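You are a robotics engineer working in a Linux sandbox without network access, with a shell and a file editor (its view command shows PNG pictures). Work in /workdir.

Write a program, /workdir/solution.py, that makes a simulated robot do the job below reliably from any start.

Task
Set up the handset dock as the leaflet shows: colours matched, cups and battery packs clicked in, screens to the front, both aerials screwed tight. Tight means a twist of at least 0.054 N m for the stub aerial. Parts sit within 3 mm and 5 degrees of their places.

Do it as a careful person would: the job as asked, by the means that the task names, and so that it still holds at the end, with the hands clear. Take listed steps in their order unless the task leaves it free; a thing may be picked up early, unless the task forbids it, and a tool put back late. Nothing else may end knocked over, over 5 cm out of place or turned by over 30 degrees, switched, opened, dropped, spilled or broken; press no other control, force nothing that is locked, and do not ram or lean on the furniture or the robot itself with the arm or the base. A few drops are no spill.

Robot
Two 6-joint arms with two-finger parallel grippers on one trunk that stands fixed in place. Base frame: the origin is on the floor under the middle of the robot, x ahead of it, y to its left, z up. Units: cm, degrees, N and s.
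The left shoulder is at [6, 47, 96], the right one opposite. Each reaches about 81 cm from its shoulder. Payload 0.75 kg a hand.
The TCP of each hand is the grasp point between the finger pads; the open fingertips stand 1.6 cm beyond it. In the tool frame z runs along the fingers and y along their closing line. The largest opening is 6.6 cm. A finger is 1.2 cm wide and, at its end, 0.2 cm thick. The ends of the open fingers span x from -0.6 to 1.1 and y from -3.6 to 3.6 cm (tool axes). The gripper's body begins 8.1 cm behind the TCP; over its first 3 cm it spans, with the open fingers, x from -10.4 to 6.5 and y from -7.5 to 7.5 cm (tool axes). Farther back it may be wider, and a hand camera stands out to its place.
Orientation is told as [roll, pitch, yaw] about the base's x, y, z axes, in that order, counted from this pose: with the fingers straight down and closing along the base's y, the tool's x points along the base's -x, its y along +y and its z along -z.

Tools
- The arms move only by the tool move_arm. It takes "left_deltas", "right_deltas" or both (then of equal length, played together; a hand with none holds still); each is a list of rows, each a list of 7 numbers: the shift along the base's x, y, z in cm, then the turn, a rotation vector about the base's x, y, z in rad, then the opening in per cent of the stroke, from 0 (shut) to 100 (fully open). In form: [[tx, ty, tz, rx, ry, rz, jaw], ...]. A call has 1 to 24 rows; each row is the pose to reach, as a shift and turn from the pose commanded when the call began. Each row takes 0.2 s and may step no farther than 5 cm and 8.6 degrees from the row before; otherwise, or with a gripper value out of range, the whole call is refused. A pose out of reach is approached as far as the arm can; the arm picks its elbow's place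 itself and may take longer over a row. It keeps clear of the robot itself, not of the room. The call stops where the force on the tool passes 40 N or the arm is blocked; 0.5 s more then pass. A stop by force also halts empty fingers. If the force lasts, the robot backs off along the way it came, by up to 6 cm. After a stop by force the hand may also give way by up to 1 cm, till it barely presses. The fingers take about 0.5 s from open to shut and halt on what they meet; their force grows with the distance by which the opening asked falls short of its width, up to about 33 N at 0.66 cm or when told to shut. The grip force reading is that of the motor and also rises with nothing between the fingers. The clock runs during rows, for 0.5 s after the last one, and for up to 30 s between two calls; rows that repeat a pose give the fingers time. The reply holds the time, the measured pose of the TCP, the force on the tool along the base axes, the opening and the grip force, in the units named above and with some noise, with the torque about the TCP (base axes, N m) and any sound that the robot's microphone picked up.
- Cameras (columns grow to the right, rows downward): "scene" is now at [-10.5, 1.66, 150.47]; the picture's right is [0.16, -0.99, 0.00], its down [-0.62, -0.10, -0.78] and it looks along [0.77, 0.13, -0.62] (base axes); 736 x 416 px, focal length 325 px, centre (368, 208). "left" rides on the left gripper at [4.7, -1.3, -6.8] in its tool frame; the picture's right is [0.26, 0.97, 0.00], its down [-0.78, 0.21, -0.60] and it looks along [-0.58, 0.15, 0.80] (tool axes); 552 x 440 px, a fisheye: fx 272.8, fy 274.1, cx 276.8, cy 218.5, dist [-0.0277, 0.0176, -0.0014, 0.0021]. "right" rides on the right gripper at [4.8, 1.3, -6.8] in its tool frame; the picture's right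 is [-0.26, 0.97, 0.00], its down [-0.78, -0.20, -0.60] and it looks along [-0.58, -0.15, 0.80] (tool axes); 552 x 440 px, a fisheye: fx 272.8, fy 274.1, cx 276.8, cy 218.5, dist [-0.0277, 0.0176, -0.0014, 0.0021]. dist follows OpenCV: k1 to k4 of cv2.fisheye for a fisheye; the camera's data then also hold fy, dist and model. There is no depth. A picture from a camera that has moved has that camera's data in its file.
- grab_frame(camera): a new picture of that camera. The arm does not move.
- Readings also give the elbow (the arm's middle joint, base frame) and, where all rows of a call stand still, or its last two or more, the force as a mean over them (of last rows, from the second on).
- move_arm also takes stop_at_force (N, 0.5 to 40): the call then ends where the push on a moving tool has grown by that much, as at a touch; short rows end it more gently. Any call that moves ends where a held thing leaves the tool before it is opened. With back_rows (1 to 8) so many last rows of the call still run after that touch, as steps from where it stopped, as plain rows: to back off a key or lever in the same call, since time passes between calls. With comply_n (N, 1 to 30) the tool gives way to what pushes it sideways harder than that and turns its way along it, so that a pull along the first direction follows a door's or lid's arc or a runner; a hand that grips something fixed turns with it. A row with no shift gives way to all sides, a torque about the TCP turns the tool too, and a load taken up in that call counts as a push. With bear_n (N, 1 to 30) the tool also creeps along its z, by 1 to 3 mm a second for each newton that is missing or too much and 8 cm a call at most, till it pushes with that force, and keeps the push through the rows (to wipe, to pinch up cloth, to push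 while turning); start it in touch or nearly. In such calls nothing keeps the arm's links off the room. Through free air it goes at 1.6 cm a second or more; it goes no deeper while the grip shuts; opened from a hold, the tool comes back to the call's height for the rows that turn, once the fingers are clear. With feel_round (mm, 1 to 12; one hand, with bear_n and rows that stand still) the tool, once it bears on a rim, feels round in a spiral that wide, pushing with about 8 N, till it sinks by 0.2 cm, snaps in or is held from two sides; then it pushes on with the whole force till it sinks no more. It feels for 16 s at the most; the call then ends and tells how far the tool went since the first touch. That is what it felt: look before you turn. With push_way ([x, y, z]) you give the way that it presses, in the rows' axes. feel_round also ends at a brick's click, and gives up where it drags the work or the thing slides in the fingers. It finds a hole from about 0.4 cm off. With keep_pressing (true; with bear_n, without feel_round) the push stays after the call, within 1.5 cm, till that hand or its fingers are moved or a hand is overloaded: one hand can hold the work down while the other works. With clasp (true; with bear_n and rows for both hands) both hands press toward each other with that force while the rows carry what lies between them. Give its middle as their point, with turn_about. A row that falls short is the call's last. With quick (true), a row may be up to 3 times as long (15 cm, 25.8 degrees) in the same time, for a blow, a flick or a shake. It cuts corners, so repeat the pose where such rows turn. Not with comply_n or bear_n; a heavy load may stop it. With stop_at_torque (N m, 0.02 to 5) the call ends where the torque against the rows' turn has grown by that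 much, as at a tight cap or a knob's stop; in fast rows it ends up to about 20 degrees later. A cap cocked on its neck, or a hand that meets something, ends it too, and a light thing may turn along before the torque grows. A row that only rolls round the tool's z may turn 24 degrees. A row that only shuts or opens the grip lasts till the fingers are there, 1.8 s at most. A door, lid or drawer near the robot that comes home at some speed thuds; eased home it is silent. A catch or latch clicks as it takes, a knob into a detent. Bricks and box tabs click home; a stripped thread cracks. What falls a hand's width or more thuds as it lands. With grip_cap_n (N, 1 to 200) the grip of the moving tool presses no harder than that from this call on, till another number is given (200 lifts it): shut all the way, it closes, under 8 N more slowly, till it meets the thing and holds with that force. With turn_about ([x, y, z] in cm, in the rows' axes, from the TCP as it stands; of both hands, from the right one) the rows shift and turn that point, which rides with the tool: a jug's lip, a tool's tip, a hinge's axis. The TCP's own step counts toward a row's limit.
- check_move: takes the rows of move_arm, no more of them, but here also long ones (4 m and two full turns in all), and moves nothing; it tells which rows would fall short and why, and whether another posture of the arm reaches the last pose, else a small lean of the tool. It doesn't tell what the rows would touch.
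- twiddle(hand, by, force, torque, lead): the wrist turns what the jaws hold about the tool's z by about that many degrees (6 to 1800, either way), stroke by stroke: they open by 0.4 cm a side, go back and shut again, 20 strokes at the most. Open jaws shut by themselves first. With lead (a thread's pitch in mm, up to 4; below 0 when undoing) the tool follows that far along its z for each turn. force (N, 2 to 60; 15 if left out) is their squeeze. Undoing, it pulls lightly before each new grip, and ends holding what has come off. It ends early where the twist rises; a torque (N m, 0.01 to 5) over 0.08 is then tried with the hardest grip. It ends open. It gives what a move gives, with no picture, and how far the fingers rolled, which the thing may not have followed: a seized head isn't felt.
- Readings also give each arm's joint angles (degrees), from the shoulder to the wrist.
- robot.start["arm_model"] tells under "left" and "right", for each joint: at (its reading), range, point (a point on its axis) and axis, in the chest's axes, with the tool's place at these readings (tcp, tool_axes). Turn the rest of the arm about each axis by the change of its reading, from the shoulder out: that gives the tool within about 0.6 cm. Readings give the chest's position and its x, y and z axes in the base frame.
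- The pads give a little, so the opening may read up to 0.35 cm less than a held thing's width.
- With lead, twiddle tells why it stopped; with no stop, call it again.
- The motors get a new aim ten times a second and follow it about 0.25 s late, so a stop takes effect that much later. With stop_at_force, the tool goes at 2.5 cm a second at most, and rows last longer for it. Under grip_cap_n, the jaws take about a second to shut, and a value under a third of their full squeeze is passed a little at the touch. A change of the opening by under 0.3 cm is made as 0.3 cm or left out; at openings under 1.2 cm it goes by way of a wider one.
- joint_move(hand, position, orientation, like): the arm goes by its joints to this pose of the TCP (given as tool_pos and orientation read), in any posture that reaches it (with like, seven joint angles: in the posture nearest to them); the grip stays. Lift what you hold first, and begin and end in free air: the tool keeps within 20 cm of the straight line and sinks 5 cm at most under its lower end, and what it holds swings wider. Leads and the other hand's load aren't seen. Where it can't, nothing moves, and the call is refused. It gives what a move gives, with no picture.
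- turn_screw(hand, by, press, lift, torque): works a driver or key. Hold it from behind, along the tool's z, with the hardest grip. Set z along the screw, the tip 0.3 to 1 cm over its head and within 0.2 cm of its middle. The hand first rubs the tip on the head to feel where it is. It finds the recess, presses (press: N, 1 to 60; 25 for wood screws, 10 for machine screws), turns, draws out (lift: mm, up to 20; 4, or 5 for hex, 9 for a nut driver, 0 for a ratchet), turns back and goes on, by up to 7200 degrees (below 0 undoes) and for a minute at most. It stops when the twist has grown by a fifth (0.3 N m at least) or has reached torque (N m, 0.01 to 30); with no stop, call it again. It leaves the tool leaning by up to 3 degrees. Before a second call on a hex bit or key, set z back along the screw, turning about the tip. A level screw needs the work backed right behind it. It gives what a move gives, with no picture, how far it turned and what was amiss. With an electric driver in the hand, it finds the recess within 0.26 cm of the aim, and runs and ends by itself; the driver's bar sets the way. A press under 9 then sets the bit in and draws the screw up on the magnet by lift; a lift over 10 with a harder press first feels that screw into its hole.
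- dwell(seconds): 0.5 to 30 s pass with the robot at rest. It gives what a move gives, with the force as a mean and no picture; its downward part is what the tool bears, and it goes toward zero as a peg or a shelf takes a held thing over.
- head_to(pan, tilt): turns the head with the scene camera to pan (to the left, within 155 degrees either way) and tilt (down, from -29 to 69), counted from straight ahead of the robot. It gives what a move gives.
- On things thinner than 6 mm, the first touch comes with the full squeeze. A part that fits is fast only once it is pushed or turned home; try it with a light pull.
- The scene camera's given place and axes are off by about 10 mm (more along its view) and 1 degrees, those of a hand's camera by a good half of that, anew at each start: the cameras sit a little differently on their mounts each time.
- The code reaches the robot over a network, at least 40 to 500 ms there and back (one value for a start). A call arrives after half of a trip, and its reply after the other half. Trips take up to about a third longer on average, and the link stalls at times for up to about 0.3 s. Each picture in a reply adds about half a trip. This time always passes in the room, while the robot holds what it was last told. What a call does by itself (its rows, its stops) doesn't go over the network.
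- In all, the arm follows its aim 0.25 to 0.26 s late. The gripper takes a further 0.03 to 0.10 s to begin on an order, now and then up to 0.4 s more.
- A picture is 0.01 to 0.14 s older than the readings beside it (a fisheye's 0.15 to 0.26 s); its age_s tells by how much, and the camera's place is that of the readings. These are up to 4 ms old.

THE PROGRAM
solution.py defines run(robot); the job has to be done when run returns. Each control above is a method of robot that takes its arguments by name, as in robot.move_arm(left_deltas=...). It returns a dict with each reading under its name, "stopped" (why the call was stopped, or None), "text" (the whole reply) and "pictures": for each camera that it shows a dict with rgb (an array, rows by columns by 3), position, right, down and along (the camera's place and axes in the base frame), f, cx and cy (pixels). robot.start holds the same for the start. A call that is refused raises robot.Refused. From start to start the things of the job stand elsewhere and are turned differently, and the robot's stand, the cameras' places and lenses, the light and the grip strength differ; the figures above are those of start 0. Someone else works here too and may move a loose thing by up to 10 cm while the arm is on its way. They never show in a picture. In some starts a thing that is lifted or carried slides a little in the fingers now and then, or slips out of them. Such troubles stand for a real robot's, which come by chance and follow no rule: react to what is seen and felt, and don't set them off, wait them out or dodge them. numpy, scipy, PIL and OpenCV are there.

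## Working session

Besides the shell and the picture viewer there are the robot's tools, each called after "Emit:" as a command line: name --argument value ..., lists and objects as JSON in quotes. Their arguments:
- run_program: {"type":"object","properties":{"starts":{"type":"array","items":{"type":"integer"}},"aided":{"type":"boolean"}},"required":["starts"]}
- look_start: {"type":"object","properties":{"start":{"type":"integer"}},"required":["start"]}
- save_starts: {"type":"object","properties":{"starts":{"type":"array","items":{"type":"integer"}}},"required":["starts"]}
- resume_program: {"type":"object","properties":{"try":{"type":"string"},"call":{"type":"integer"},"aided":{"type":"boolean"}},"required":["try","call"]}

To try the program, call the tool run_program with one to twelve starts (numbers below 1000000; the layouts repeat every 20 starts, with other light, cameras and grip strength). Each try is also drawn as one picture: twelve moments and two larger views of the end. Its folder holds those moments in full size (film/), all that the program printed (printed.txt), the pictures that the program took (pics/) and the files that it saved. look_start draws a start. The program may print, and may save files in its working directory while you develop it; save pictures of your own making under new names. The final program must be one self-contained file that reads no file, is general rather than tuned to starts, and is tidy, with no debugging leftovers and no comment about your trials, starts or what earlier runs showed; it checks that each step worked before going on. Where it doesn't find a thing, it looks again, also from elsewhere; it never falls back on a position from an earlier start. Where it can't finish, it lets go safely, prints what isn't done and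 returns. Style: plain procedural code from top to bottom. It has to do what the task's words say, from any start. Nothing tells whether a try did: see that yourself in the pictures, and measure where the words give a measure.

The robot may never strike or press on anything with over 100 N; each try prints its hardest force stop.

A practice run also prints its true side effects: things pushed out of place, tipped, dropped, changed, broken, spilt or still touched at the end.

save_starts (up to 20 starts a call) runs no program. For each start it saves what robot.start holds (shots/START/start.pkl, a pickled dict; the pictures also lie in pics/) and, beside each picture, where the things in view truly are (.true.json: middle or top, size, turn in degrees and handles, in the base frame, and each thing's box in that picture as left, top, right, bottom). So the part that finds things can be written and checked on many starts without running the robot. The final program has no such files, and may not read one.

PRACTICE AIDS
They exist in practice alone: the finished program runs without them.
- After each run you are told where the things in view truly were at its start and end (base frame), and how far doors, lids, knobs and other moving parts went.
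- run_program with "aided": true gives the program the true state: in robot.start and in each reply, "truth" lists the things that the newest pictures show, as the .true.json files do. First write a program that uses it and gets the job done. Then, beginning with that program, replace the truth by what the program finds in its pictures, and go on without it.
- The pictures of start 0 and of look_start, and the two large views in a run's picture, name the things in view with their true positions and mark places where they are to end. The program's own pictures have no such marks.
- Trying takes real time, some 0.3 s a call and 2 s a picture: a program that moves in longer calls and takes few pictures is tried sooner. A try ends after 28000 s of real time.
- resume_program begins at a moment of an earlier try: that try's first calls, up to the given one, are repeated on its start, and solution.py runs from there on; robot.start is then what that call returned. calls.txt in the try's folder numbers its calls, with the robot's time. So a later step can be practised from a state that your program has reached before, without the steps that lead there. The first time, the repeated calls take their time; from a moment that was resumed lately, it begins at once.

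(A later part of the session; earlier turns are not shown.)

```bash
cd /workdir && cat src/c_vision.py
```

```text
# ---------------------------------------------------------------- pictures

def project(picture, points):
    """Pixels of points that are given in the camera's axes."""
    x, y, z = points[..., 0], points[..., 1], points[..., 2]
    if "dist" in picture:
        k1, k2, k3, k4 = picture["dist"]
        off_axis = np.hypot(x, y) + 1e-9
        angle = np.minimum(np.arctan2(off_axis, z), 1.7)
        square = angle * angle
        scale = angle * (1 + square * (k1 + square * (k2 + square * (k3 + square * k4)))) / off_axis
    else:
        scale = 1 / np.maximum(z, 1e-3)
    return np.stack([picture["f"] * scale * x + picture["cx"], picture.get("fy", picture["f"]) * scale * y + picture["cy"]], -1)


def pixels(picture, points):
    return project(picture, apply(inv(picture["pose"]), points))


def lookup(image, places):
    """The image at these pixels; beyond the frame, at its border."""
    height, width = image.shape[:2]
    return image[np.clip(places[..., 1] + 0.5, 0, height - 1).astype(int), np.clip(places[..., 0] + 0.5, 0, width - 1).astype(int)]


def paint_hull(image, places, value, grow=0):
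    hull = cv2.convexHull(np.clip(places, -2000, 2000).round().astype(np.int32))
    cv2.fillConvexPoly(image, hull, value)
    if grow:
        cv2.polylines(image, [hull], True, value, 2 * grow + 1)


def given_pose(picture):
    left, _, right = np.linalg.svd(np.stack([picture["right"], picture["down"], picture["along"]], 1))
    return frame(left @ right, picture["position"])


def grab(camera):
    picture = dict(LINK["robot"].grab_frame(camera=camera)["pictures"][camera])
    picture["log"] = cv2.GaussianBlur(np.log(np.asarray(picture["rgb"], np.float32) + 10), (0, 0), 0.6)
    picture["hidden"] = np.ones(picture["log"].shape[:2], np.uint8)
    picture["hidden"][4:-4, 4:-4] = 0
    picture["pose"] = given_pose(picture)
    dev_picture(camera, picture)  # DEV
    return picture


def look(hand):
    """A picture from the hand's camera, with its true pose and with what the robot hides marked."""
    picture, arm = grab(hand), ARM[hand]
    picture.update(hand=hand, joints=solve_joints(inv(SHOULDER[hand]) @ picture["pose"] @ inv(arm["given_mount"]), True))
    picture["pose"] = tool(hand, picture["joints"]) @ arm["mount"]
    hidden = picture["hidden"]
    rows, columns = np.indices(hidden.shape)
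    hidden[np.hypot(columns - picture["cx"], rows - picture["cy"]) > 276] = 1
    heights = np.linspace(FINGER[0, 0], FINGER[-1, 0], 16)
    half, inner, outer = (np.interp(-heights, -FINGER[:, 0], FINGER[:, k]) for k in (1, 2, 3))
    for side in (-1, 1):
        rings = np.stack([np.c_[PAD[0] + edge * half, side * (opening(hand) / 2 + face), heights]
                          for edge in (-1, 0, 1) for face in (inner, outer)], 1)
        rings = project(picture, apply(inv(arm["mount"]), rings))
        for k in range(len(rings) - 1):
            paint_hull(hidden, rings[k:k + 2].reshape(-1, 2), 1, 4)
    other = other_hand(hand)
    centres, radii = arm_spheres(other, sensed(other)[None], opening(other))
    for point, radius in zip(apply(inv(picture["pose"]), centres[0]), radii):
        if point[2] > radius:
            place = project(picture, point).round().astype(int)
            cv2.circle(hidden, tuple(place.tolist()), int(1.2 * picture["f"] * (radius + 0.7) / norm(point)), 1, -1)
    return picture


def tints(picture):
    """For each pixel, its number in TINTS; the board's wood tells the light and the colour cast."""
    if "tints" not in picture:
        places = pixels(picture, grid(np.arange(-17, 11, 1.0), np.arange(-42, 43, 1.0), [0.0]))
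        seen = lookup(picture["log"], places[lookup(picture["hidden"], places) == 0]) - np.log(np.array(PAINT["wood"]) + 10)
        seen = seen[np.ptp(seen, axis=1) < 0.35]
        if len(seen) > 30:
            LINK["light"] = np.median(seen[seen.mean(1) >= np.percentile(seen.mean(1), 60)], 0)
        red, green, blue = np.moveaxis(picture["log"] - LINK.get("light", 0), -1, 0)
        picture["tints"] = np.select(
            [(blue - red > 0.4) & (blue - green > 0.18), (green - red > 0.25) & (green - blue > 0.12),
             (red - green > 0.29) & (green - blue > 0.18), green - blue > 0.5,
             (red + green + blue < 3 * np.log(72)) & (green - blue < 0.22)],
            [TINTS.index(name) for name in ("blue", "green", "orange", "yellow", "black")], 0).astype(np.uint8)
    return picture["tints"]


# ---------------------------------------------------------------- what the things should look like

def cast_at(thing, eye, rays):
    """Which rays (in the thing's axes) meet it, how far away, and on which of its planes."""
    inverse = 1 / np.where(np.abs(rays) < 1e-9, 1e-9, rays)
    first, second = ((thing["middle"] + side * thing["half"] - eye) * inverse for side in (-1, 1))
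    index = np.flatnonzero(np.maximum(np.minimum(first, second).max(1), 0) <= np.maximum(first, second).min(1))
    planes, owner = thing["planes"], thing["owner"]
    slope = planes[:, :3] @ rays[index].T + 1e-12
    depth = -(planes @ np.r_[eye, 1])[:, None] / slope
    entering, starts = np.where(slope < 0, depth, -np.inf), np.flatnonzero(np.diff(owner, prepend=-1))
    near, far = np.maximum.reduceat(entering, starts), np.minimum.reduceat(np.where(slope < 0, np.inf, depth), starts)
    near[(near > far) | (near < 0)] = np.inf
    hit = np.isfinite(near.min(0))
    return index[hit], near.min(0)[hit], np.where(owner[:, None] == near.argmin(0), entering, -np.inf).argmax(0)[hit]


def cast(scene, eye, rays):
    """What each ray meets first in a scene, which is a list of things with their poses."""
    count = len(rays)
    seen = dict(depth=np.full(count, 1e3), paint=np.full((count, 3), 4.9), tint=np.zeros(count, int),
                normal=np.zeros((count, 3)), name=np.full(count, "", object))
    for thing, pose in scene:
        index, depth, plane = cast_at(thing, (eye - pose[:3, 3]) @ pose[:3, :3], rays @ pose[:3, :3])
        nearer = depth < seen["depth"][index]
        index, solid = index[nearer], thing["owner"][plane[nearer]]
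        seen["depth"][index], seen["normal"][index] = depth[nearer], thing["planes"][plane[nearer], :3] @ pose[:3, :3].T
        seen["paint"][index], seen["tint"][index], seen["name"][index] = thing["paint"][solid], thing["tint"][solid], thing["name"]
    return seen


def present_scene():
    return [(thing, where(thing)) for thing in placed()]


def visible_edges(picture, camera, scene, thing):
    """The points of the thing's outline that should show as edges, with the change of colour across each."""
    pose, eye, into_camera = where(thing), camera[:3, 3], inv(camera)
    points, along, first, second = np.split(thing["outline"], 4, axis=1)
    facing = [((apply(inv(pose), eye) - points) * normal).sum(1) > 0 for normal in (first, second)]
    is_crease = facing[0] & facing[1] & ((first * second).sum(1) < 0.6)
    points, along = apply(pose, points), along @ pose[:3, :3].T
    across = np.cross(along, unit(points - eye))
    keep = (is_crease | (facing[0] != facing[1])) & (norm(across) > 0.12)
    keep &= lookup(picture["hidden"], project(picture, apply(into_camera, points))) == 0
    points, along, across, length = points[keep], along[keep], unit(across[keep]), norm(across[keep])
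    distance = norm(points - eye)
    step = np.maximum(0.05, 0.0025 * distance)
    one, two = (cast(scene, eye, unit(points - eye + side * step[:, None] * across)) for side in (1, -1))
    keep = (distance - np.minimum(one["depth"], two["depth"])) * (length if thing["is_rod"] else 1) < 0.12 + 5 * step
    keep &= (one["name"] == thing["name"]) | (two["name"] == thing["name"])
    colour = one["paint"] - two["paint"]
    shade = np.log((1.63 + np.maximum(one["normal"][:, 2], -0.4)) / (1.63 + np.maximum(two["normal"][:, 2], -0.4)))
    keep &= ((np.abs(colour).max(1) > 0.05) | (norm(one["normal"] - two["normal"]) > 0.9)
             | ((np.abs(one["depth"] - two["depth"]) > 0.5) & (np.abs(shade) > 0.1)))
    points, along, across = points[keep], along[keep], across[keep]
    places = project(picture, apply(into_camera, points))
    normal = unit(project(picture, apply(into_camera, points + 0.01 * along)) - places)[:, ::-1] * [-1, 1]
    rate = ((project(picture, apply(into_camera, points + 0.01 * across)) - places) * normal).sum(1)[:, None] / 0.01
    return dict(points=points, places=places, normal=normal * np.sign(rate), rate=across * np.abs(rate),
                colour=colour[keep], shade=shade[keep], length=np.minimum(2.5 * length[keep], 1),
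                is_dim=np.maximum(one["paint"], two["paint"])[keep].max(1) < np.log(85))


def edge_response(picture, edges, reach):
    """How well the picture shows each expected edge at offsets across it, and how much each edge counts."""
    offsets = np.arange(-reach - 2, reach + 2.1, 0.5)
    line = edges["places"][:, None] + offsets[:, None] * edges["normal"][:, None]
    profile = 0
    for aside in (-1.5, 0, 1.5):
        places = (line + aside * edges["normal"][:, None, ::-1] * [-1, 1]).astype(np.float32)
        profile = profile + cv2.remap(picture["log"], places, None, cv2.INTER_LINEAR, borderMode=cv2.BORDER_REPLICATE) / 3
    change, broad_change = profile[:, 6:-2] - profile[:, 2:-6], profile[:, 8:] - profile[:, :-8]
    hue = edges["colour"] - edges["colour"].mean(1, keepdims=True)
    light, vivid = edges["colour"].mean(1) + edges["shade"], norm(hue) > 0.3
    trust = np.where(np.abs(light) > 0.25, light, 0) * np.where(vivid, 0.3, 1)
    response = (broad_change * hue[:, None]).sum(2) + trust[:, None] * change.mean(2)
    response /= np.maximum(np.where(edges["is_dim"], 0.3, 0.7) * (norm(hue) ** 2 + trust * light), 1e-3)[:, None]
    plain = (norm(hue) < 0.15) & (trust == 0)
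    response[plain] = np.abs(change[plain].mean(2)) / 0.25
    weight = np.where(vivid, 1, np.clip(np.abs(light), 0.3, 1) * np.where(plain, 0.5, 1))
    return offsets[4:-4], np.maximum(response, 0), weight * edges["length"]


def likeliest_edge(offsets, response, expected, blur):
    """The offset of the best edge near the expected one, and how sure it is."""
    left, middle, right = response[:, :-2], response[:, 1:-1], response[:, 2:]
    score = ((middle >= left) & (middle > right)) * np.minimum(middle, 1) ** 1.5
    score = score * np.exp(-0.5 * ((offsets[1:-1] - expected[:, None]) / blur) ** 2)
    best = np.arange(len(score)), score.argmax(1)
    fine = 0.5 * (left[best] - right[best]) / np.minimum(left[best] - 2 * middle[best] + right[best], -1e-6)
    return offsets[1:-1][best[1]] + 0.5 * np.clip(fine, -1, 1), score[best] ** 2 / (score.sum(1) + 0.05)


def leeway(place, angle, axes=np.eye(3)):
    """The weights that hold a pose to its expected place (cm) and turn (degrees) along these axes."""
    return block_diag(*(axes / (np.ones(3) * spread) ** 2 @ axes.T for spread in (place, np.radians(angle))))


FIXED = leeway(1e-3, 1e-2)
SLIDING = leeway([0.7, 0.7, 0.03], [0.2, 0.2, 8])
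LOOSE = leeway(0.5, 6)
DOCK_LEEWAY = leeway([0.2, 0.2, 0.01], [0.05, 0.05, 1])
CAMERA_LEEWAY = leeway(0.13, 0.18)


def fit(pictures, thing, weights, blur, camera_weights=CAMERA_LEEWAY):
    """Moves the thing, within its leeway, till its edges and those of what is clicked to it lie on those of the pictures.

    It gets "shown", how many of its edges between two colours were looked for, "support", the share of them
    that was found, and a "credit" for all edges found less those missed.
    Returns the cameras' poses, which give way a little too.
    """
    members = [thing] + [rider for rider in riders(thing) if rider["kind"] == "cup"]
    poses = np.array([where(thing)] + [picture["pose"] for picture in pictures])
    pivots = np.vstack([centre(thing), poses[1:, :3, 3]])
    prior = block_diag(weights, *[camera_weights] * len(pictures))
    steps, cameras = np.zeros((len(poses), 6)), poses[1:]
    thing.update(support=0, shown=0, credit=0)
    for width in np.r_[np.geomspace(blur, 1, 1 + int(np.ceil(np.log(blur) / 0.6))), 1]:
        scene, found = present_scene(), []
        for k, j in grid(np.arange(len(pictures)), np.arange(len(members))):
            edges = visible_edges(pictures[k], cameras[k], scene, members[j])
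            if len(edges["points"]):
                slopes = np.zeros((len(edges["points"]), len(poses), 6))
                for index, sign in ((0, 1), (k + 1, -1)):
                    slopes[:, index] = sign * np.c_[edges["rate"], np.cross(edges["points"] - pivots[index], edges["rate"])]
                offsets, response, weight = edge_response(pictures[k], edges, int(2 * width + 2))
                found.append((slopes.reshape(len(weight), -1), response, weight,
                              norm(edges["rate"]), norm(edges["colour"]) > 0.05, edges["length"]))
        if not found:
            break
        slopes, response, weight, scale, painted, length = (np.concatenate(column) for column in zip(*found))
        change = np.zeros(steps.size)
        for _ in range(3):
            target, sure = likeliest_edge(offsets, response, slopes @ change, width)
            weighted = slopes.T * weight * sure / (2 * width) ** 2
            change = np.linalg.solve(weighted @ slopes + prior, weighted @ target - prior @ steps.ravel())
        steps += change.reshape(-1, 6)
        met = (response * (np.abs(offsets - (slopes @ change)[:, None]) < np.maximum(0.8, 0.05 * scale)[:, None])).max(1) > 0.4
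        count = weight ** 2 * painted
        thing.update(shown=count.sum(), support=count @ met / (count.sum() + 3),
                     credit=count @ (met - 0.45) + (0.9 * length * ~painted) @ (met - 0.3))
        fitted, *cameras = moved(poses, steps, pivots)
        set_pose(thing, fitted)
    dev_fit(pictures, [(thing, weights)], poses, steps)  # DEV
    return cameras


def colour_match(pictures, thing):
    """The share of the thing's visible surface that has the colour it should have."""
    points = apply(where(thing), thing["middle"] + thing["half"] * RANDOM.uniform(-1, 1, (800, 3)))
    scene, right, looked_at = present_scene(), 0, 0
    for picture in pictures:
        eye, places = picture["pose"][:3, 3], pixels(picture, points)
        seen = cast(scene, eye, unit(points - eye))
        visible = (seen["name"] == thing["name"]) & (seen["tint"] > 0) & (lookup(picture["hidden"], places) == 0)
        right += (visible & (lookup(tints(picture), places) == seen["tint"])).sum()
        looked_at += visible.sum()
    return right / (looked_at + 10)


# ---------------------------------------------------------------- searching pictures

def climb(score, poses, spread, point, rounds=5, brood=250):
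    """The best pose that random steps of shrinking size, turning about a point of the pose, lead to."""
    for k in range(rounds):
        best = poses[np.argsort(-score(poses))[:8]]
        parents = best[RANDOM.integers(len(best), size=brood)]
        steps = RANDOM.normal(size=(brood, 6)) * spread * 0.1 ** (k / rounds)
        poses = np.concatenate([best, moved(parents, steps, apply(parents, point))])
    scores = score(poses)
    return poses[scores.argmax()], scores.max()


def dock_likeness(picture, views):
    """For poses of the dock in the camera's axes, how well its colours and the wood about it match the picture."""
    if "pattern" not in LINK:
        points = np.r_[grid(np.arange(-9, 9.1, 2.0), np.arange(-19.25, 20, 3.5), [DOCK_TOP]),
                       grid([-4.4, -3.0], np.add.outer(list(BAYS.values()), [-3.2, -1.8, 1.0, 2.3]).ravel(), [DOCK_TOP])]
        paint = cast([(THINGS[name], np.eye(4)) for name in ("board", "dock")], 1e2 * Z, unit(points - 1e2 * Z))["paint"]
        LINK["pattern"] = points, paint
    points, paint = LINK["pattern"]
    if "soft" not in picture:
        picture["soft"] = cv2.GaussianBlur(picture["log"], (0, 0), 1.5)
    places = project(picture, apply(views, points))
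    shown = (lookup(picture["hidden"], places) == 0)[..., None]
    count = shown.sum(1, keepdims=True) + 1e-6
    seen, due = ((colours - (colours * shown).sum(1, keepdims=True) / count) * shown
                 for colours in (lookup(picture["soft"], places), paint))
    seen, due = (colours - 0.6 * colours.mean(2, keepdims=True) for colours in (seen, due))
    match = (seen * due).sum((1, 2)) / np.sqrt((seen ** 2).sum((1, 2)) * (due ** 2).sum((1, 2)) + 1e-6)
    return match * np.minimum(count.ravel() / len(points) * 2, 1)


def evidence(picture, thing):
    """An image that is 1 where the thing's colour shows unexplained, -1 where it can't be, and 0 where unknown."""
    own = tints(picture) == thing["tint"][0]
    covered, explained = np.zeros((2,) + own.shape, np.uint8)
    for other, pose in present_scene():
        if other["kind"] != "ground" and other is not thing:
            for low, high, tint in zip(other["low"], other["high"], other["tint"]):
                places = pixels(picture, apply(pose, grid(*np.linspace(low, high, 3).T)))
                paint_hull(covered, places, 1)
                if tint == thing["tint"][0]:
                    paint_hull(explained, places, 1, 2)
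    image = np.where(own, 1.0 - explained, np.where(np.isin(tints(picture), thing["tint"][thing["tint"] > 0]), 0, 0.7 * covered - 1))
    if thing["tint"][0] == TINTS.index("black"):
        image[own & (covered > 0)] *= 0.3
    return (image * (1 - picture["hidden"])).astype(np.float32)


def silhouette_score(thing, pictures, images, poses):
    """The evidence inside the thing's outline less that close around it, summed over the pictures."""
    inner = thing["half"] * ([0.68, 0.68, 1] if thing["is_rod"] else 1)
    points, areas, is_outer = [], [], []
    for outer, k, side in grid([0, 1], np.arange(3), [-1, 1]):
        half = inner + outer * np.clip(0.7 * inner, 0.6, 1.2)
        counts = np.clip(np.ceil(half * 1.3), 2, 6).astype(int)
        face = grid(*[[side] if j == k else (2 * np.arange(n) + 1) / n - 1 for j, n in enumerate(counts)]) * half
        is_screen = thing["kind"] == "handset" and (outer, k, side) == (0, 0, -1)
        points.append(face + thing["middle"])
        areas.append(np.tile(side * np.eye(3)[k] * half.prod() / half[k] / len(face) * (not is_screen), (len(face), 1)))
        is_outer += [outer == 1] * len(face)
    points, areas, is_outer = np.vstack(points), np.vstack(areas), np.array(is_outer)
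    total = np.zeros(len(poses))
    for picture, image in zip(pictures, images):
        views = inv(picture["pose"]) @ poses
        eyes = inv(views)[:, :3, 3] - thing["middle"]
        seen = lookup(image, project(picture, apply(views, points)))
        seen = np.where(is_outer, -0.6 * np.maximum(seen, 0), seen + 0.6 * np.maximum(seen, 0))
        total += (np.maximum(unit(eyes) @ areas.T, 0) * seen).sum(1) * np.minimum(35 / norm(eyes), 1) ** 2
    return total / (norm(areas[~is_outer]).sum() / 4)


def rest_leeway(thing, pose):
    if ground_height(apply(pose, thing["middle"])) == DOCK_TOP:
        return LOOSE
    if thing["kind"] == "stylus" and pose[2, 2] > 0.7:
        return leeway([0.7, 0.7, 0.1], [12, 12, 1])
    if thing["is_rod"] and pose[2, 2] < 0.7:
        return leeway([0.7, 0.7, 0.2], [2, 2, 8])
    return SLIDING


def is_confirmed(thing, least=0.5):
    return thing["support"] > least and thing["shown"] > 15


def is_refuted(thing):
    return thing["support"] < 0.35 and thing["shown"] > 15


def track(picture, thing, weights, spread=2.0):
    """Fits a thing that should lie within its leeway, or so many times that.

    Returns whether it was found there, or None if too little of it is in view to tell.
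    A thing that isn't in the hand also corrects the arm's model for the posture of this, the hand's newest picture.
    """
    arm, expected, is_held, is_dock = ARM[picture["hand"]], where(thing), rides_on(thing, picture["hand"]), thing["name"] == "dock"

    def fit_from(pose, handicap):
        set_pose(thing, pose)
        camera = fit([picture], thing, weights, 8, FIXED if is_held or "pinned" in picture else CAMERA_LEEWAY)[0]
        return thing["credit"] - handicap * thing["shown"], {key: thing[key] for key in ("at", "support", "shown")}, camera
    results = [fit_from(expected, 0)]
    if thing["shown"] <= 15:
        set_pose(thing, expected)
        return None
    if thing["support"] < 0.75:
        set_pose(thing, expected)
        poses = moved(expected, spread * RANDOM.multivariate_normal(np.zeros(6), np.linalg.inv(weights), 1500), centre(thing))
        if is_dock:
            poses[0] = climb(lambda poses: dock_likeness(picture, inv(picture["pose"]) @ poses), poses, [1, 1, 0, 0, 0, 0.05], np.zeros(3))[0]
        else:
            poses = poses[np.argsort(-silhouette_score(thing, [picture], [evidence(picture, thing)], poses))]
        results += [fit_from(pose, 0.2 if is_held else 0.05) for pose in poses[:4]]
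    _, best, camera = max(results, key=lambda result: result[0])
    thing.update(best)
    if not is_confirmed(thing, 0.35 if is_held and best is results[0][1] else 0.5) or (
            not is_dock and thing["support"] < 0.8 and colour_match([picture], thing) < 0.5):
        set_pose(thing, expected)
        return False
    if not is_held:
        arm["base"] = camera @ inv(links(picture["joints"] + arm["offset"])[2] @ arm["mount"])
        picture.update(pose=camera, pinned=True)
    return True


def rough_guesses(thing, pictures, images, low, high):
    """The likeliest resting poses of the thing within these bounds, by its outline alone, with their merits."""
    def score(poses):
        return silhouette_score(thing, pictures, images, poses)
    spacing, is_handset = 0.4 if thing["is_rod"] else 0.8, thing["kind"] == "handset"
    places = grid(np.arange(low[0], high[0], spacing), np.arange(low[1], high[1], spacing), [0.0])
    guesses = []
    for up in [up for up, _ in RESTS[thing["kind"]] if up.sum() > 0 or (is_handset and up[0] < 0)]:
        middles = places + np.outer(ground_height(places) + abs(up @ thing["half"]), Z)
        seen = np.array([lookup(image, pixels(picture, middles)) for picture, image in zip(pictures, images)])
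        votes = seen.sum(0) + 1.3 * RANDOM.random(len(places))
        if is_handset:
            votes = np.maximum(votes, 0) + cv2.dilate(seen.sum(0).reshape(len(np.unique(places[:, 0])), -1), np.ones((9, 9))).ravel()
        likely = places[np.argsort(-votes)[:min(450, (votes > 1.31).sum() + 1)]]
        yaws = [0] if thing["is_rod"] and up[2] else np.arange(0, 360 if is_handset and not up[0] else 180, 15)
        poses = resting(thing, up, (likely[:, None] + np.outer(yaws, Z)).reshape(-1, 3))
        scores = score(poses)
        for _ in range(3):
            if len(poses):
                near = norm(apply(poses, thing["middle"]) - apply(poses[scores.argmax()], thing["middle"])) < 4
                seeds = poses[near][np.argsort(-scores[near])[:8]]
                guesses.append(climb(score, seeds, [0.6, 0.6, 0, 0, 0, 0.12], thing["middle"], 4, 80))
                poses, scores = poses[~near], scores[~near]
    return sorted(guesses, key=lambda guess: -guess[1])


def fitted_flips(thing, pose, pictures):
    """Fits the thing each way round that has this outline. Returns the poses that hold up, each after its credit."""
    results = []
    flips = [np.eye(4), turn(X, 180)] + ([] if thing["is_rod"] else [turn(Y, 180), turn(Z, 180)])
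    poses = lifted(pose, -overhang(thing, pose)) @ shift(*thing["middle"]) @ flips @ shift(*-thing["middle"])
    for flipped in [*poses, *[lifted(low, overhang(thing, low)) for low in poses if overhang(thing, low) > 0.3]]:
        if thing["is_rod"] and flipped[2, 2] < -0.7:
            continue
        set_pose(thing, flipped)
        fit(pictures, thing, rest_leeway(thing, flipped), 4)
        match = colour_match(pictures, thing)
        is_as_before = thing["last_seen"] is not None and norm(between(thing["last_seen"], flipped)[3:]) < 1
        dev_note("   guess", thing["name"], centre(thing), where(thing)[2, :3], thing["support"], thing["shown"], match, thing["credit"] * match ** 2)  # DEV
        if is_confirmed(thing) and match > 0.45 and thing["credit"] > 0:
            results.append((thing["credit"] * match ** 2 * (1.3 if is_as_before else 1), where(thing)))
    return results


def search(thing, pictures, low=BOARD_LOW, high=BOARD_HIGH):
    """Looks for the thing, resting in any way, within these bounds.

    Returns 0 if it wasn't found, and else up to 1, by how much better its pose fits than one that is turned over.
    """
    thing.update(on=None, at=None)
    images = [evidence(picture, thing) for picture in pictures]
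    results, first_merit = [], 0
    for pose, merit in rough_guesses(thing, pictures, images, low, high)[:6]:
        middle = apply(pose, thing["middle"])
        if merit < max(0.2, 0.6 * first_merit) or (results and norm(middle - apply(results[0][1], thing["middle"])) > 4):
            continue
        views = [picture for picture, image in zip(pictures, images) if silhouette_score(thing, [picture], [image], pose[None]) > 0.1]
        views = sorted(views, key=lambda picture: norm(picture["pose"][:3, 3] - middle))[:4]
        if len(views) > 1:
            results = sorted(results + fitted_flips(thing, pose, views), key=lambda result: -result[0])
            first_merit = max(first_merit, merit * bool(results))
    thing["at"] = results[0][1] if results else None
    if not results:
        return 0
    axes = slice(2, 3) if thing["is_rod"] else slice(3)
    rivals = [credit for credit, pose in results if norm((pose - thing["at"])[:3, axes].T).max() > 0.7]
    return max(1 - max(rivals, default=0) / results[0][0], 0.01)
```

```bash
cd /workdir && cat src/d_motion.py
```

```text
# ---------------------------------------------------------------- room to move

# Space off the board that is left to the leaflet, to whatever lies at the sides, and to the robot's stand.
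KEEP_OUT = [(shift(41, 5, 0), np.array([19, 35, 30])), (shift(18, 67, 0), np.array([42, 20, 5])),
            (shift(18, -67, 0), np.array([42, 20, 7])), (shift(-47, 0, 0), np.array([23, 80, 10]))]


def fill(low, high, radius):
    """Spheres (x, y, z, radius) that fill a box."""
    low, high = np.add(low, radius), np.subtract(high, radius)
    counts = np.ceil(np.maximum(high - low, 0) / (1.5 * radius) - 0.01).astype(int) + 1
    centres = grid(*[np.linspace(a, b, n) if n > 1 else [(a + b) / 2] for a, b, n in zip(low, high, counts)])
    return np.c_[centres, np.full(len(centres), radius)]


def hand_spheres():
    """Spheres in tool axes; the last column tells to which side each goes when the fingers open."""
    finger = []
    for z in (1.4, 0.9, 0.3, -0.4, -1.2, -2.2, -3.4, -4.8, -6.6):
        half, inner, outer = (np.interp(-z, -FINGER[:, 0], FINGER[:, k]) for k in (1, 2, 3))
        finger.append(fill([PAD[0] - half, inner, z], [PAD[0] + half, outer, z], (outer - inner) / 2))
    finger = np.vstack(finger)
    body = np.vstack([fill([-2.4, -7.7, -11.1], [2.8, 7.7, -8.0], 1.55), fill([-10.6, -2.4, -13], [-5.6, 2.4, -8.4], 1.4),
                      fill([3.6, -2.2, -9.4], [6.7, 2.2, -6.3], 1.2), fill([-6, -2, -14], [4, 2, -10], 2),
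                      fill([-3.2, -3.2, -23], [3.2, 3.2, -10], 3.2)])
    return np.vstack([np.c_[spheres, np.full(len(spheres), side)]
                      for spheres, side in ((finger, 1), (finger * [1, -1, 1, 1], -1), (body, 0))])


HAND_SPHERES = hand_spheres()
HAND_SLOP = 0.1 * norm(HAND_SPHERES[:, :3] - 1.5 * Z)     # farther from the fingertips, more room is wanted


def other_hand(hand):
    return HANDS[hand == "left"]


def load_of(hand):
    return [thing for thing in parts() if rides_on(thing, hand)]


def hand_at(poses, gaps):
    """The centres of the hand's spheres at these tool poses and openings."""
    return apply(poses, HAND_SPHERES[:, :3] + np.multiply.outer(np.multiply.outer(gaps, HAND_SPHERES[:, 4] / 2), Y))


def arm_spheres(hand, joints, gap):
    """Centres and radii of spheres over hand and forearm, for each row of joint angles."""
    base = ARM[hand]["base"]
    elbow, wrist, pose = links(joints + ARM[hand]["offset"])
    forearm = apply(base, wrist[:, None] + np.linspace(0.1, 1, 7)[:, None] * (elbow - wrist)[:, None])
    return np.concatenate([hand_at(base @ pose, gap), forearm], 1), np.r_[HAND_SPHERES[:, 3], [3.5] * 7]


def blocks_of(things):
    """The things as boxes: the pose of the middle and half the size."""
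    blocks = []
    for thing in things:
        pose = where(thing)
        if thing["name"] == "dock":
            blocks.append((pose @ shift(0, 0, DOCK_TOP / 2), thing["half"] * [1, 1, 0] + DOCK_TOP / 2 * Z))
            blocks += [(pose @ shift(x, y, DOCK_TOP), np.array([0.5, 0.5, STUD_HEIGHT])) for x, y in STUDS.values()]
        else:
            blocks.append((pose @ shift(*thing["middle"]), thing["half"]))
    return blocks


def room(centres, radii, wanted, blocks):
    """For each row of spheres, the smallest gap to the blocks as a share of the gap wanted; 1 at most."""
    least = np.ones(len(centres))
    lowest, highest = (centres - (radii + wanted)[:, None]).min(1), (centres + (radii + wanted)[:, None]).max(1)
    for pose, half in blocks:
        reach = np.abs(pose[:3, :3]) @ half
        near = np.flatnonzero(((lowest < pose[:3, 3] + reach) & (highest > pose[:3, 3] - reach)).all(1) & (least > -1))
        outside = np.abs((centres[near] - pose[:3, 3]) @ pose[:3, :3]) - half
        gaps = norm(np.maximum(outside, 0)) + np.minimum(outside.max(2), 0) - radii
        least[near] = np.minimum(least[near], (gaps / wanted).min(1))
    return least


def hand_room(poses, gaps, things):
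    """The room that the hand has among the things when it works at these poses."""
    centres, body = hand_at(poses, gaps), HAND_SPHERES[:, 4] == 0
    return np.minimum(room(centres, HAND_SPHERES[:, 3], 0.3 + HAND_SLOP, blocks_of(things)),
                      room(centres[:, body], HAND_SPHERES[body, 3], HAND_SLOP[body], KEEP_OUT))


def travel_room(hand, joints, gap):
    """The room that the arm and its load have when they pass through these joint angles."""
    load, other = load_of(hand), other_hand(hand)
    centres, radii = arm_spheres(hand, joints, gap)
    wanted = 4 + np.r_[HAND_SLOP, [2] * 7]
    for thing in load:
        spheres = fill(thing["middle"] - thing["half"], thing["middle"] + thing["half"], min(thing["half"].min(), 0.9))
        carried = apply(tool(hand, joints) @ inv(tool(hand)) @ where(thing), spheres[:, :3])
        centres, radii, wanted = np.concatenate([centres, carried], 1), np.r_[radii, spheres[:, 3]], np.r_[wanted, [4.5] * len(spheres)]
    blocks = blocks_of(thing for thing in placed() if not rides_on(thing, hand)) + KEEP_OUT
    if not all(is_placed(thing) for thing in parts()):
        blocks.append((shift(0, 0, 0), np.array([40, 70, 13])))
    others, sizes = arm_spheres(other, sensed(other)[None], opening(other))
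    blocks += [(shift(*point), np.full(3, size + 1)) for point, size in zip(others[0, ::2], sizes[::2]) if size > 1]
    return room(centres, radii, wanted, blocks)


# ---------------------------------------------------------------- moving

def call(tool_name, **arguments):
    """Tells whether the robot took the call and went through with it."""
    try:
        reply = getattr(LINK["robot"], tool_name)(**arguments)
    except LINK["robot"].Refused as refusal:
        print("Refused:", refusal)
        return False
    LINK["reading"] = reply
    LINK["clicks"] += any(word in line for line in reply["text"].splitlines() if "heard" in line for word in ("snap", "click"))
    dev_call(tool_name, arguments, reply)  # DEV
    return not reply["stopped"] and "out of reach" not in reply["text"]


def dense(path, step=3.5):
    """The path of joint angles with enough points put between for the tool to make only small steps."""
    points = [path[:1]]
    for start, end in zip(path, path[1:]):
        poses = links(np.linspace(start, end, 9))[2]
        length = norm(np.diff(poses[:, :3, 3], axis=0)).max() / step
        swing = Rotation.from_matrix(poses[1:, :3, :3] @ np.swapaxes(poses[:-1, :3, :3], 1, 2)).magnitude().max() / 0.125
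        points.append(np.linspace(start, end, 2 + int(8 * max(length, swing)))[1:])
    return np.vstack(points)


def send(hand, path, rest=0, **options):
    """Commands the joints along the path. Tells whether the robot went through with it."""
    arm = ARM[hand]
    path = np.array([arm["aim"], *path] + [path[-1]] * rest)
    path[1:, 2], path[1:, 4] = np.maximum(path[1:, 2], np.radians(23)), np.maximum(path[1:, 4], np.radians(10))
    path = dense(path)[1:]
    for piece in np.array_split(path, (len(path) + 23) // 24):
        start = links(arm["aim"])[2]
        rows = [[*between(start, pose).tolist(), 100 * arm["jaw"] / WIDEST] for pose in links(piece)[2]]
        if not call("move_arm", **{hand + "_deltas": rows}, **options):
            arm["aim"], arm["astray"] = aim_for(hand, sensed(hand)), True
            return False
        arm["aim"] = piece[-1]
    return True


def set_aim(hand, joints):
    """Goes to these joint angles by an absolute command, after which the robot's aim is known for sure."""
    pose = SHOULDER[hand] @ links(joints)[2]
    angles = Rotation.from_matrix(pose[:3, :3] @ STRAIGHT_DOWN).as_euler("xyz", degrees=True)
    like = np.insert(np.degrees(joints * JOINT_SIGNS[hand]), 2, 0)
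    if call("joint_move", hand=hand, position=pose[:3, 3].tolist(), orientation=angles.tolist(), like=like.tolist()):
        ARM[hand].update(aim=joints, astray=False)


def grip(hand, width, **options):
    ARM[hand]["jaw"] = float(np.clip(width, 0, WIDEST))
    return send(hand, [ARM[hand]["aim"]], 1, **options)


def route(hand, goal, gap):
    """The least risky way to the goal on which the arm first rises by its shoulder and at last sinks by it."""
    start, shoulder = sensed(hand), np.eye(6)[1]
    rises = grid(*[[0, 0.1, 0.22, 0.36, 0.55]] * 2)
    best = np.inf, None
    for first, second in rises[np.argsort(rises.sum(1))]:
        path = np.array([start, start - first * shoulder, goal - second * shoulder, goal])
        if best[0] > 0.1 * (first + second):
            risk = (np.exp(6 - 6 * travel_room(hand, dense(path, 1.8), gap)) - 1).sum() / 400
            best = min(best, (risk + 0.1 * (first + second), path), key=lambda pair: pair[0])
    return best[1]


def aim_for(hand, joints):
    """The aim that makes the joints settle at these angles, but for their play."""
    heights = links(joints[..., None, :] + 1e-5 * np.eye(7, 6))[2][..., 2, 3]
    return joints + SAG * (heights[..., :6] - heights[..., 6:]) / 1e-5 + ARM[hand]["bias"]


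def learn_bias(hand, start, least):
    """Learns how far off their aim the joints settle; those that came more than the least angle have used up their play."""
    arm, here = ARM[hand], sensed(hand)
    lag = arm["aim"] - aim_for(hand, here)
    play = np.where(np.abs(here - start) > least, PLAY * np.sign(here - start), np.clip(lag, -PLAY, PLAY))
    arm["bias"] = arm["bias"] + 0.25 * np.clip(lag - play, -0.012, 0.012)


def travel(hand, goal, jaw=None):
    """Goes through free air to these joint angles. Tells whether it got there."""
    arm = ARM[hand]
    if not np.isfinite(goal).all():
        return False
    if arm["astray"]:
        arm["bias"] = np.zeros(6)
        set_aim(hand, aim_for(hand, sensed(hand)) - 0.02 * np.eye(6)[1])
    arm.update(base=arm["stand"], jaw=arm["jaw"] if jaw is None else jaw)
    way = route(hand, goal, max(arm["jaw"], opening(hand)))
    path, trailing, origin = [], np.zeros(6), way[0]
    for start, end, step in zip(way, way[1:], (2, 3.5, 2)):
        if norm(end - start) > 0:
            moving = np.abs(end - start) > CLOSE_ENOUGH
            trailing, origin = np.where(moving, PLAY * np.sign(end - start), trailing), np.where(moving, start, origin)
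            path += list(aim_for(hand, dense(np.array([start, end, end]), step)[1:]) + trailing)
    went = send(hand, path or [arm["aim"]], 1)
    if went:
        learn_bias(hand, origin, 0.03)
    return went


def park(hand):
    if np.abs(sensed(hand) - PARKED).max() > 0.1:
        travel(hand, PARKED)


def give_for(hand, force, point):
    """How far beyond their place the joints must be aimed for the tool to push with this force at this point."""
    joints = sensed(hand)
    poses = tool(hand, np.vstack([joints, joints + 1e-5 * np.eye(6)]))
    places = apply(poses, apply(inv(poses[0]), point)) / 100
    return (places[1:] - places[0]) / 1e-5 @ force / STIFFNESS


def nudge(hand, target, push=None, point=None, step=1.0, rest=1):
    """One straight move to the target that allows for the play in the joints; in touch, with a push (N) at a point."""
    start, here = sensed(hand), tool(hand)
    way = between(here, target)
    count = 1 + int(max(norm(way[:3]) / step, norm(way[3:]) / (0.08 * step)))
    path = joints_for(hand, moved(here, np.outer(np.arange(1, count + 1) / count, way), here[:3, 3]))
    path = path[path[:, 2] > min(np.radians(25), start[2])] - start
    if not len(path):
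        return False
    give = 0 if push is None else give_for(hand, np.asarray(push, float), target[:3, 3] if point is None else point)
    side = np.sign(path[-1] + give) * (np.abs(path[-1] + give) > CLOSE_ENOUGH)
    went = send(hand, aim_for(hand, start + path) + give + PLAY * side, rest)
    if went and push is None:
        learn_bias(hand, start, 1.5 * CLOSE_ENOUGH)
    return went


def sweep(hand, poses, push=np.zeros(3), **options):
    """Takes the tool through these close poses, the first of which is about where it is, with a push (N) at the pads."""
    joints = joints_for(hand, poses[1:])
    if not np.isfinite(joints).all():
        return False
    trailing = [np.clip(ARM[hand]["aim"] - aim_for(hand, sensed(hand)), -PLAY, PLAY)]
    for step in np.diff([sensed(hand), *joints], axis=0):
        trailing.append(np.clip(trailing[-1] + 4 * step, -PLAY, PLAY))
    return send(hand, aim_for(hand, joints) + trailing[1:] + give_for(hand, push, apply(tool(hand), PAD)), **options)


def settle(hand, target, within, tries, point=PAD, upright=0.5):
    """Nudges till a point of the tool is within so many cm of its target; errors in height count by `upright`."""
    for attempt in range(tries + 1):
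        error = between(tool(hand), target, point)
        if norm(error[:3] * [1, 1, upright]) < within and norm(error[3:]) < 0.008 + 0.05 * within:
            return True
        if attempt == tries or not nudge(hand, target):
            return False


def descend(hand, target, within=0.12):
    """Comes straight down on the target from above it. Tells whether nothing was in the way."""
    height = tool(hand)[2, 3] - target[2, 3]
    settle(hand, lifted(target, height), 2 * within, 3, upright=0.2)
    for stop in np.linspace(height, 0.3, 2 + int(height / 2.2))[1:]:
        if not nudge(hand, lifted(target, stop)):
            return False
        if tool(hand)[2, 3] - target[2, 3] > stop + 0.9:
            bias = ARM[hand]["bias"]
            nudge(hand, lifted(target, stop))
            if tool(hand)[2, 3] - target[2, 3] > stop + 0.9:
                ARM[hand]["bias"] = bias
                return False
        settle(hand, lifted(target, stop), 2.5 * within, 2, upright=0)
    return True


def rise(hand, height):
    """Goes straight up, or as far as the arm reaches."""
    target = lifted(tool(hand), height)
    nudge(hand, lifted(tool(hand), min(height, 1.5)), step=0.5)
    return nudge(hand, target, step=1.5, rest=1)


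# ---------------------------------------------------------------- looking about

def viewpoints(hand, point, nearest, farthest, count=900):
    """Joint angles from which the hand's camera has a clear view of the point, with their costs and the camera's places."""
    lean = np.c_[RANDOM.normal(0, 0.5, (count, 2)), np.zeros(count)]
    axes = rot(lean) @ turn(Z, RANDOM.uniform(0, 360, count))[:, :3, :3] @ STRAIGHT_DOWN
    eye, distance = ARM[hand]["mount"][:3, 3], RANDOM.uniform(nearest, farthest, count)
    poses = frame(axes, point) @ frame(place=-eye - np.outer(distance, unit(np.array([-0.33, -0.04 * eye[1], 1]))))
    joints, eyes = joints_for(hand, poses), apply(poses, eye)
    cost = strain(joints)
    keep = np.flatnonzero(np.isfinite(cost) & (eyes[:, 2] - point[2] > 0.3 * distance))
    keep = keep[travel_room(hand, joints[keep], WIDEST) >= 0.8]
    scene = [(thing, pose) for thing, pose in present_scene() if (np.abs(apply(inv(pose), point) - thing["middle"]) > thing["half"] + 0.3).any()]
    keep = keep[cast(scene, point, unit(eyes[keep] - point))["depth"] > distance[keep]]
    return joints[keep], cost[keep], eyes[keep]


def look_at(point, hands=HANDS, distances=(15, 24), unlike=(), steep=1):
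    """A picture of the point by whichever of the hands can best take it, from another side than these pictures."""
    choices = []
    for hand in hands:
        joints, cost, eyes = viewpoints(hand, point, *distances)
        cost = cost + 0.25 * np.abs(joints - sensed(hand)).max(1) + 0.04 * norm(eyes - point) - steep * unit(eyes - point)[:, 2]
        for picture in unlike:
            cost += 4 * np.maximum(unit(eyes - point) @ unit(picture["pose"][:3, 3] - point) - 0.5, 0)
        if len(cost):
            choices.append((cost.min(), hand, joints[cost.argmin()]))
    if not choices:
        return []
    _, hand, joints = min(choices, key=lambda choice: choice[0])
    park(other_hand(hand))
    travel(hand, joints, WIDEST)
    return [look(hand)]


def find_dock():
    """The dock's pose in the robot's base frame, or None."""
    tilts = [(0, 52), (0, 42), (20, 50), (-20, 50), (0, 62)]
    for pan, tilt in tilts:
        call("head_to", pan=pan, tilt=tilt)
        picture = grab("scene")

        def score(poses):
            return dock_likeness(picture, inv(picture["pose"]) @ poses)
        guesses = grid(np.arange(24, 76, 1.5), np.arange(-30, 31, 2.0), [70, 75, 80], [-24, -12, 0, 12, 24])
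        poses = frame(place=guesses[:, :3]) @ turn(Z, guesses[:, 3])
        scores = np.concatenate([score(some) for some in np.array_split(poses, 10)])
        pose, merit = climb(score, poses[np.argsort(-scores)[:8]], [1, 1, 2, 0, 0, 0.08], np.zeros(3))
        picture["pose"] = inv(pose) @ picture["pose"]
        camera = fit([picture], THINGS["dock"], FIXED, 2, leeway([2, 2, 3], [0.3, 0.3, 4]))[0]
        dev_note("dock", merit, pose[:3, 3], THINGS["dock"]["support"], (given_pose(picture) @ inv(camera))[:3, 3])  # DEV
        if merit > 0.6 and THINGS["dock"]["support"] > 0.4:
            return given_pose(picture) @ inv(camera)
    return None


def relocate_dock():
    """Looks at the dock from afar, in case it has been moved. Tells whether it was seen."""
    pictures = []
    for _ in range(4):
        pictures += look_at(centre(THINGS["dock"]), HANDS, (28, 36), pictures)
        if pictures and track(pictures[-1], THINGS["dock"], leeway([2, 2, 0.01], [0.05, 0.05, 5])):
            dev_note("DOCK", between(np.eye(4), where(THINGS["dock"])))  # DEV
            return True
    return False


def solve_arm(hand, shots, base):
    """Fits the arm's base, its joints' offsets and its camera's mount to where the camera was seen to be."""
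    joints, cameras = (np.array(column) for column in zip(*shots))
    spread = np.r_[2, 2, 2, 0.015, 0.015, 0.04, 0.03, 0.03, 0.03, 0.06, 0.06, 0.06, 0.4, 0.4, 0.6, 0.007, 0.007, 0.007]

    def model(values):
        values = values * spread
        return dict(base=moved(base, values[:6], np.zeros(3)), offset=values[6:12],
                    mount=MOUNT[hand] @ frame(rot(values[15:]), values[12:15]))

    def misfit(values):
        arm = model(values)
        error = arm["base"] @ links(joints + arm["offset"])[2] @ arm["mount"] @ inv(cameras)
        return np.r_[np.c_[error[:, :3, 3] / 0.06, Rotation.from_matrix(error[:, :3, :3]).as_rotvec() / 0.004].ravel(), values]
    values = least_squares(misfit, np.zeros(18)).x
    values = least_squares(misfit, values, loss="soft_l1").x
    ARM[hand].update(model(values), stand=model(values)["base"])
    dev_note("arm", hand, len(shots), "rms", np.sqrt((misfit(values)[:-18].reshape(-1, 6) ** 2).mean(0)), values * spread)  # DEV
    return np.abs(misfit(values)[:-18]).reshape(-1, 6).max(1)


def calibrate(hand):
    """Views the dock from many postures. Returns the pictures, or None if the arm could not be pinned down."""
    dock, base, shots, pictures, tried = THINGS["dock"], ARM[hand]["base"], [], [], [PARKED]
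    side = 1 if hand == "left" else -1
    for attempt in range(22):
        point = np.array([0, side * RANDOM.uniform(-3, 12), DOCK_TOP + 1.5])
        joints, cost, eyes = viewpoints(hand, point, 22, 32)
        if not len(joints):
            continue
        novelty = norm((joints[:, None] - tried) * [3, 1.5, 1.5, 1, 1.5, 0.6]).min(1) * min(attempt / 2, 1)
        cost += 0.5 * np.abs(joints - sensed(hand)).max(1) - 2 * novelty - 3 * np.minimum(unit(eyes - point)[:, 2], 0.8)
        tried.append(joints[cost.argmin()])
        travel(hand, tried[-1], WIDEST)
        picture = look(hand)
        if len(shots) < 5:
            spread, wrist = np.array([1.5, 1.5, 1.5, 0.07, 0.07, 0.07]), apply(picture["pose"], -8 * Z)
            guesses = moved(picture["pose"], RANDOM.normal(size=(3000, 6)) * spread, wrist)
            picture["pose"], _ = climb(lambda poses: dock_likeness(picture, inv(poses)), guesses, spread / 2, 25 * Z, 7)
        camera = fit([picture], dock, FIXED, 10, leeway(2, 4))[0]
        dev_note("view", np.degrees(picture["joints"]), dock["support"], dock["shown"])  # DEV
        if dock["support"] > 0.55 and dock["shown"] > 200:
            shots.append((picture["joints"], camera))
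            pictures.append(picture)
            misfits = solve_arm(hand, shots, base)
            if len(shots) > 5 and misfits.max() > 6:
                del shots[misfits.argmax()], pictures[misfits.argmax()]
                misfits = solve_arm(hand, shots, base)
            if len(shots) >= 10 and misfits.max() <= 6:
                for picture, (_, camera) in zip(pictures, shots):
                    picture["pose"] = camera
                return pictures
    return None
```

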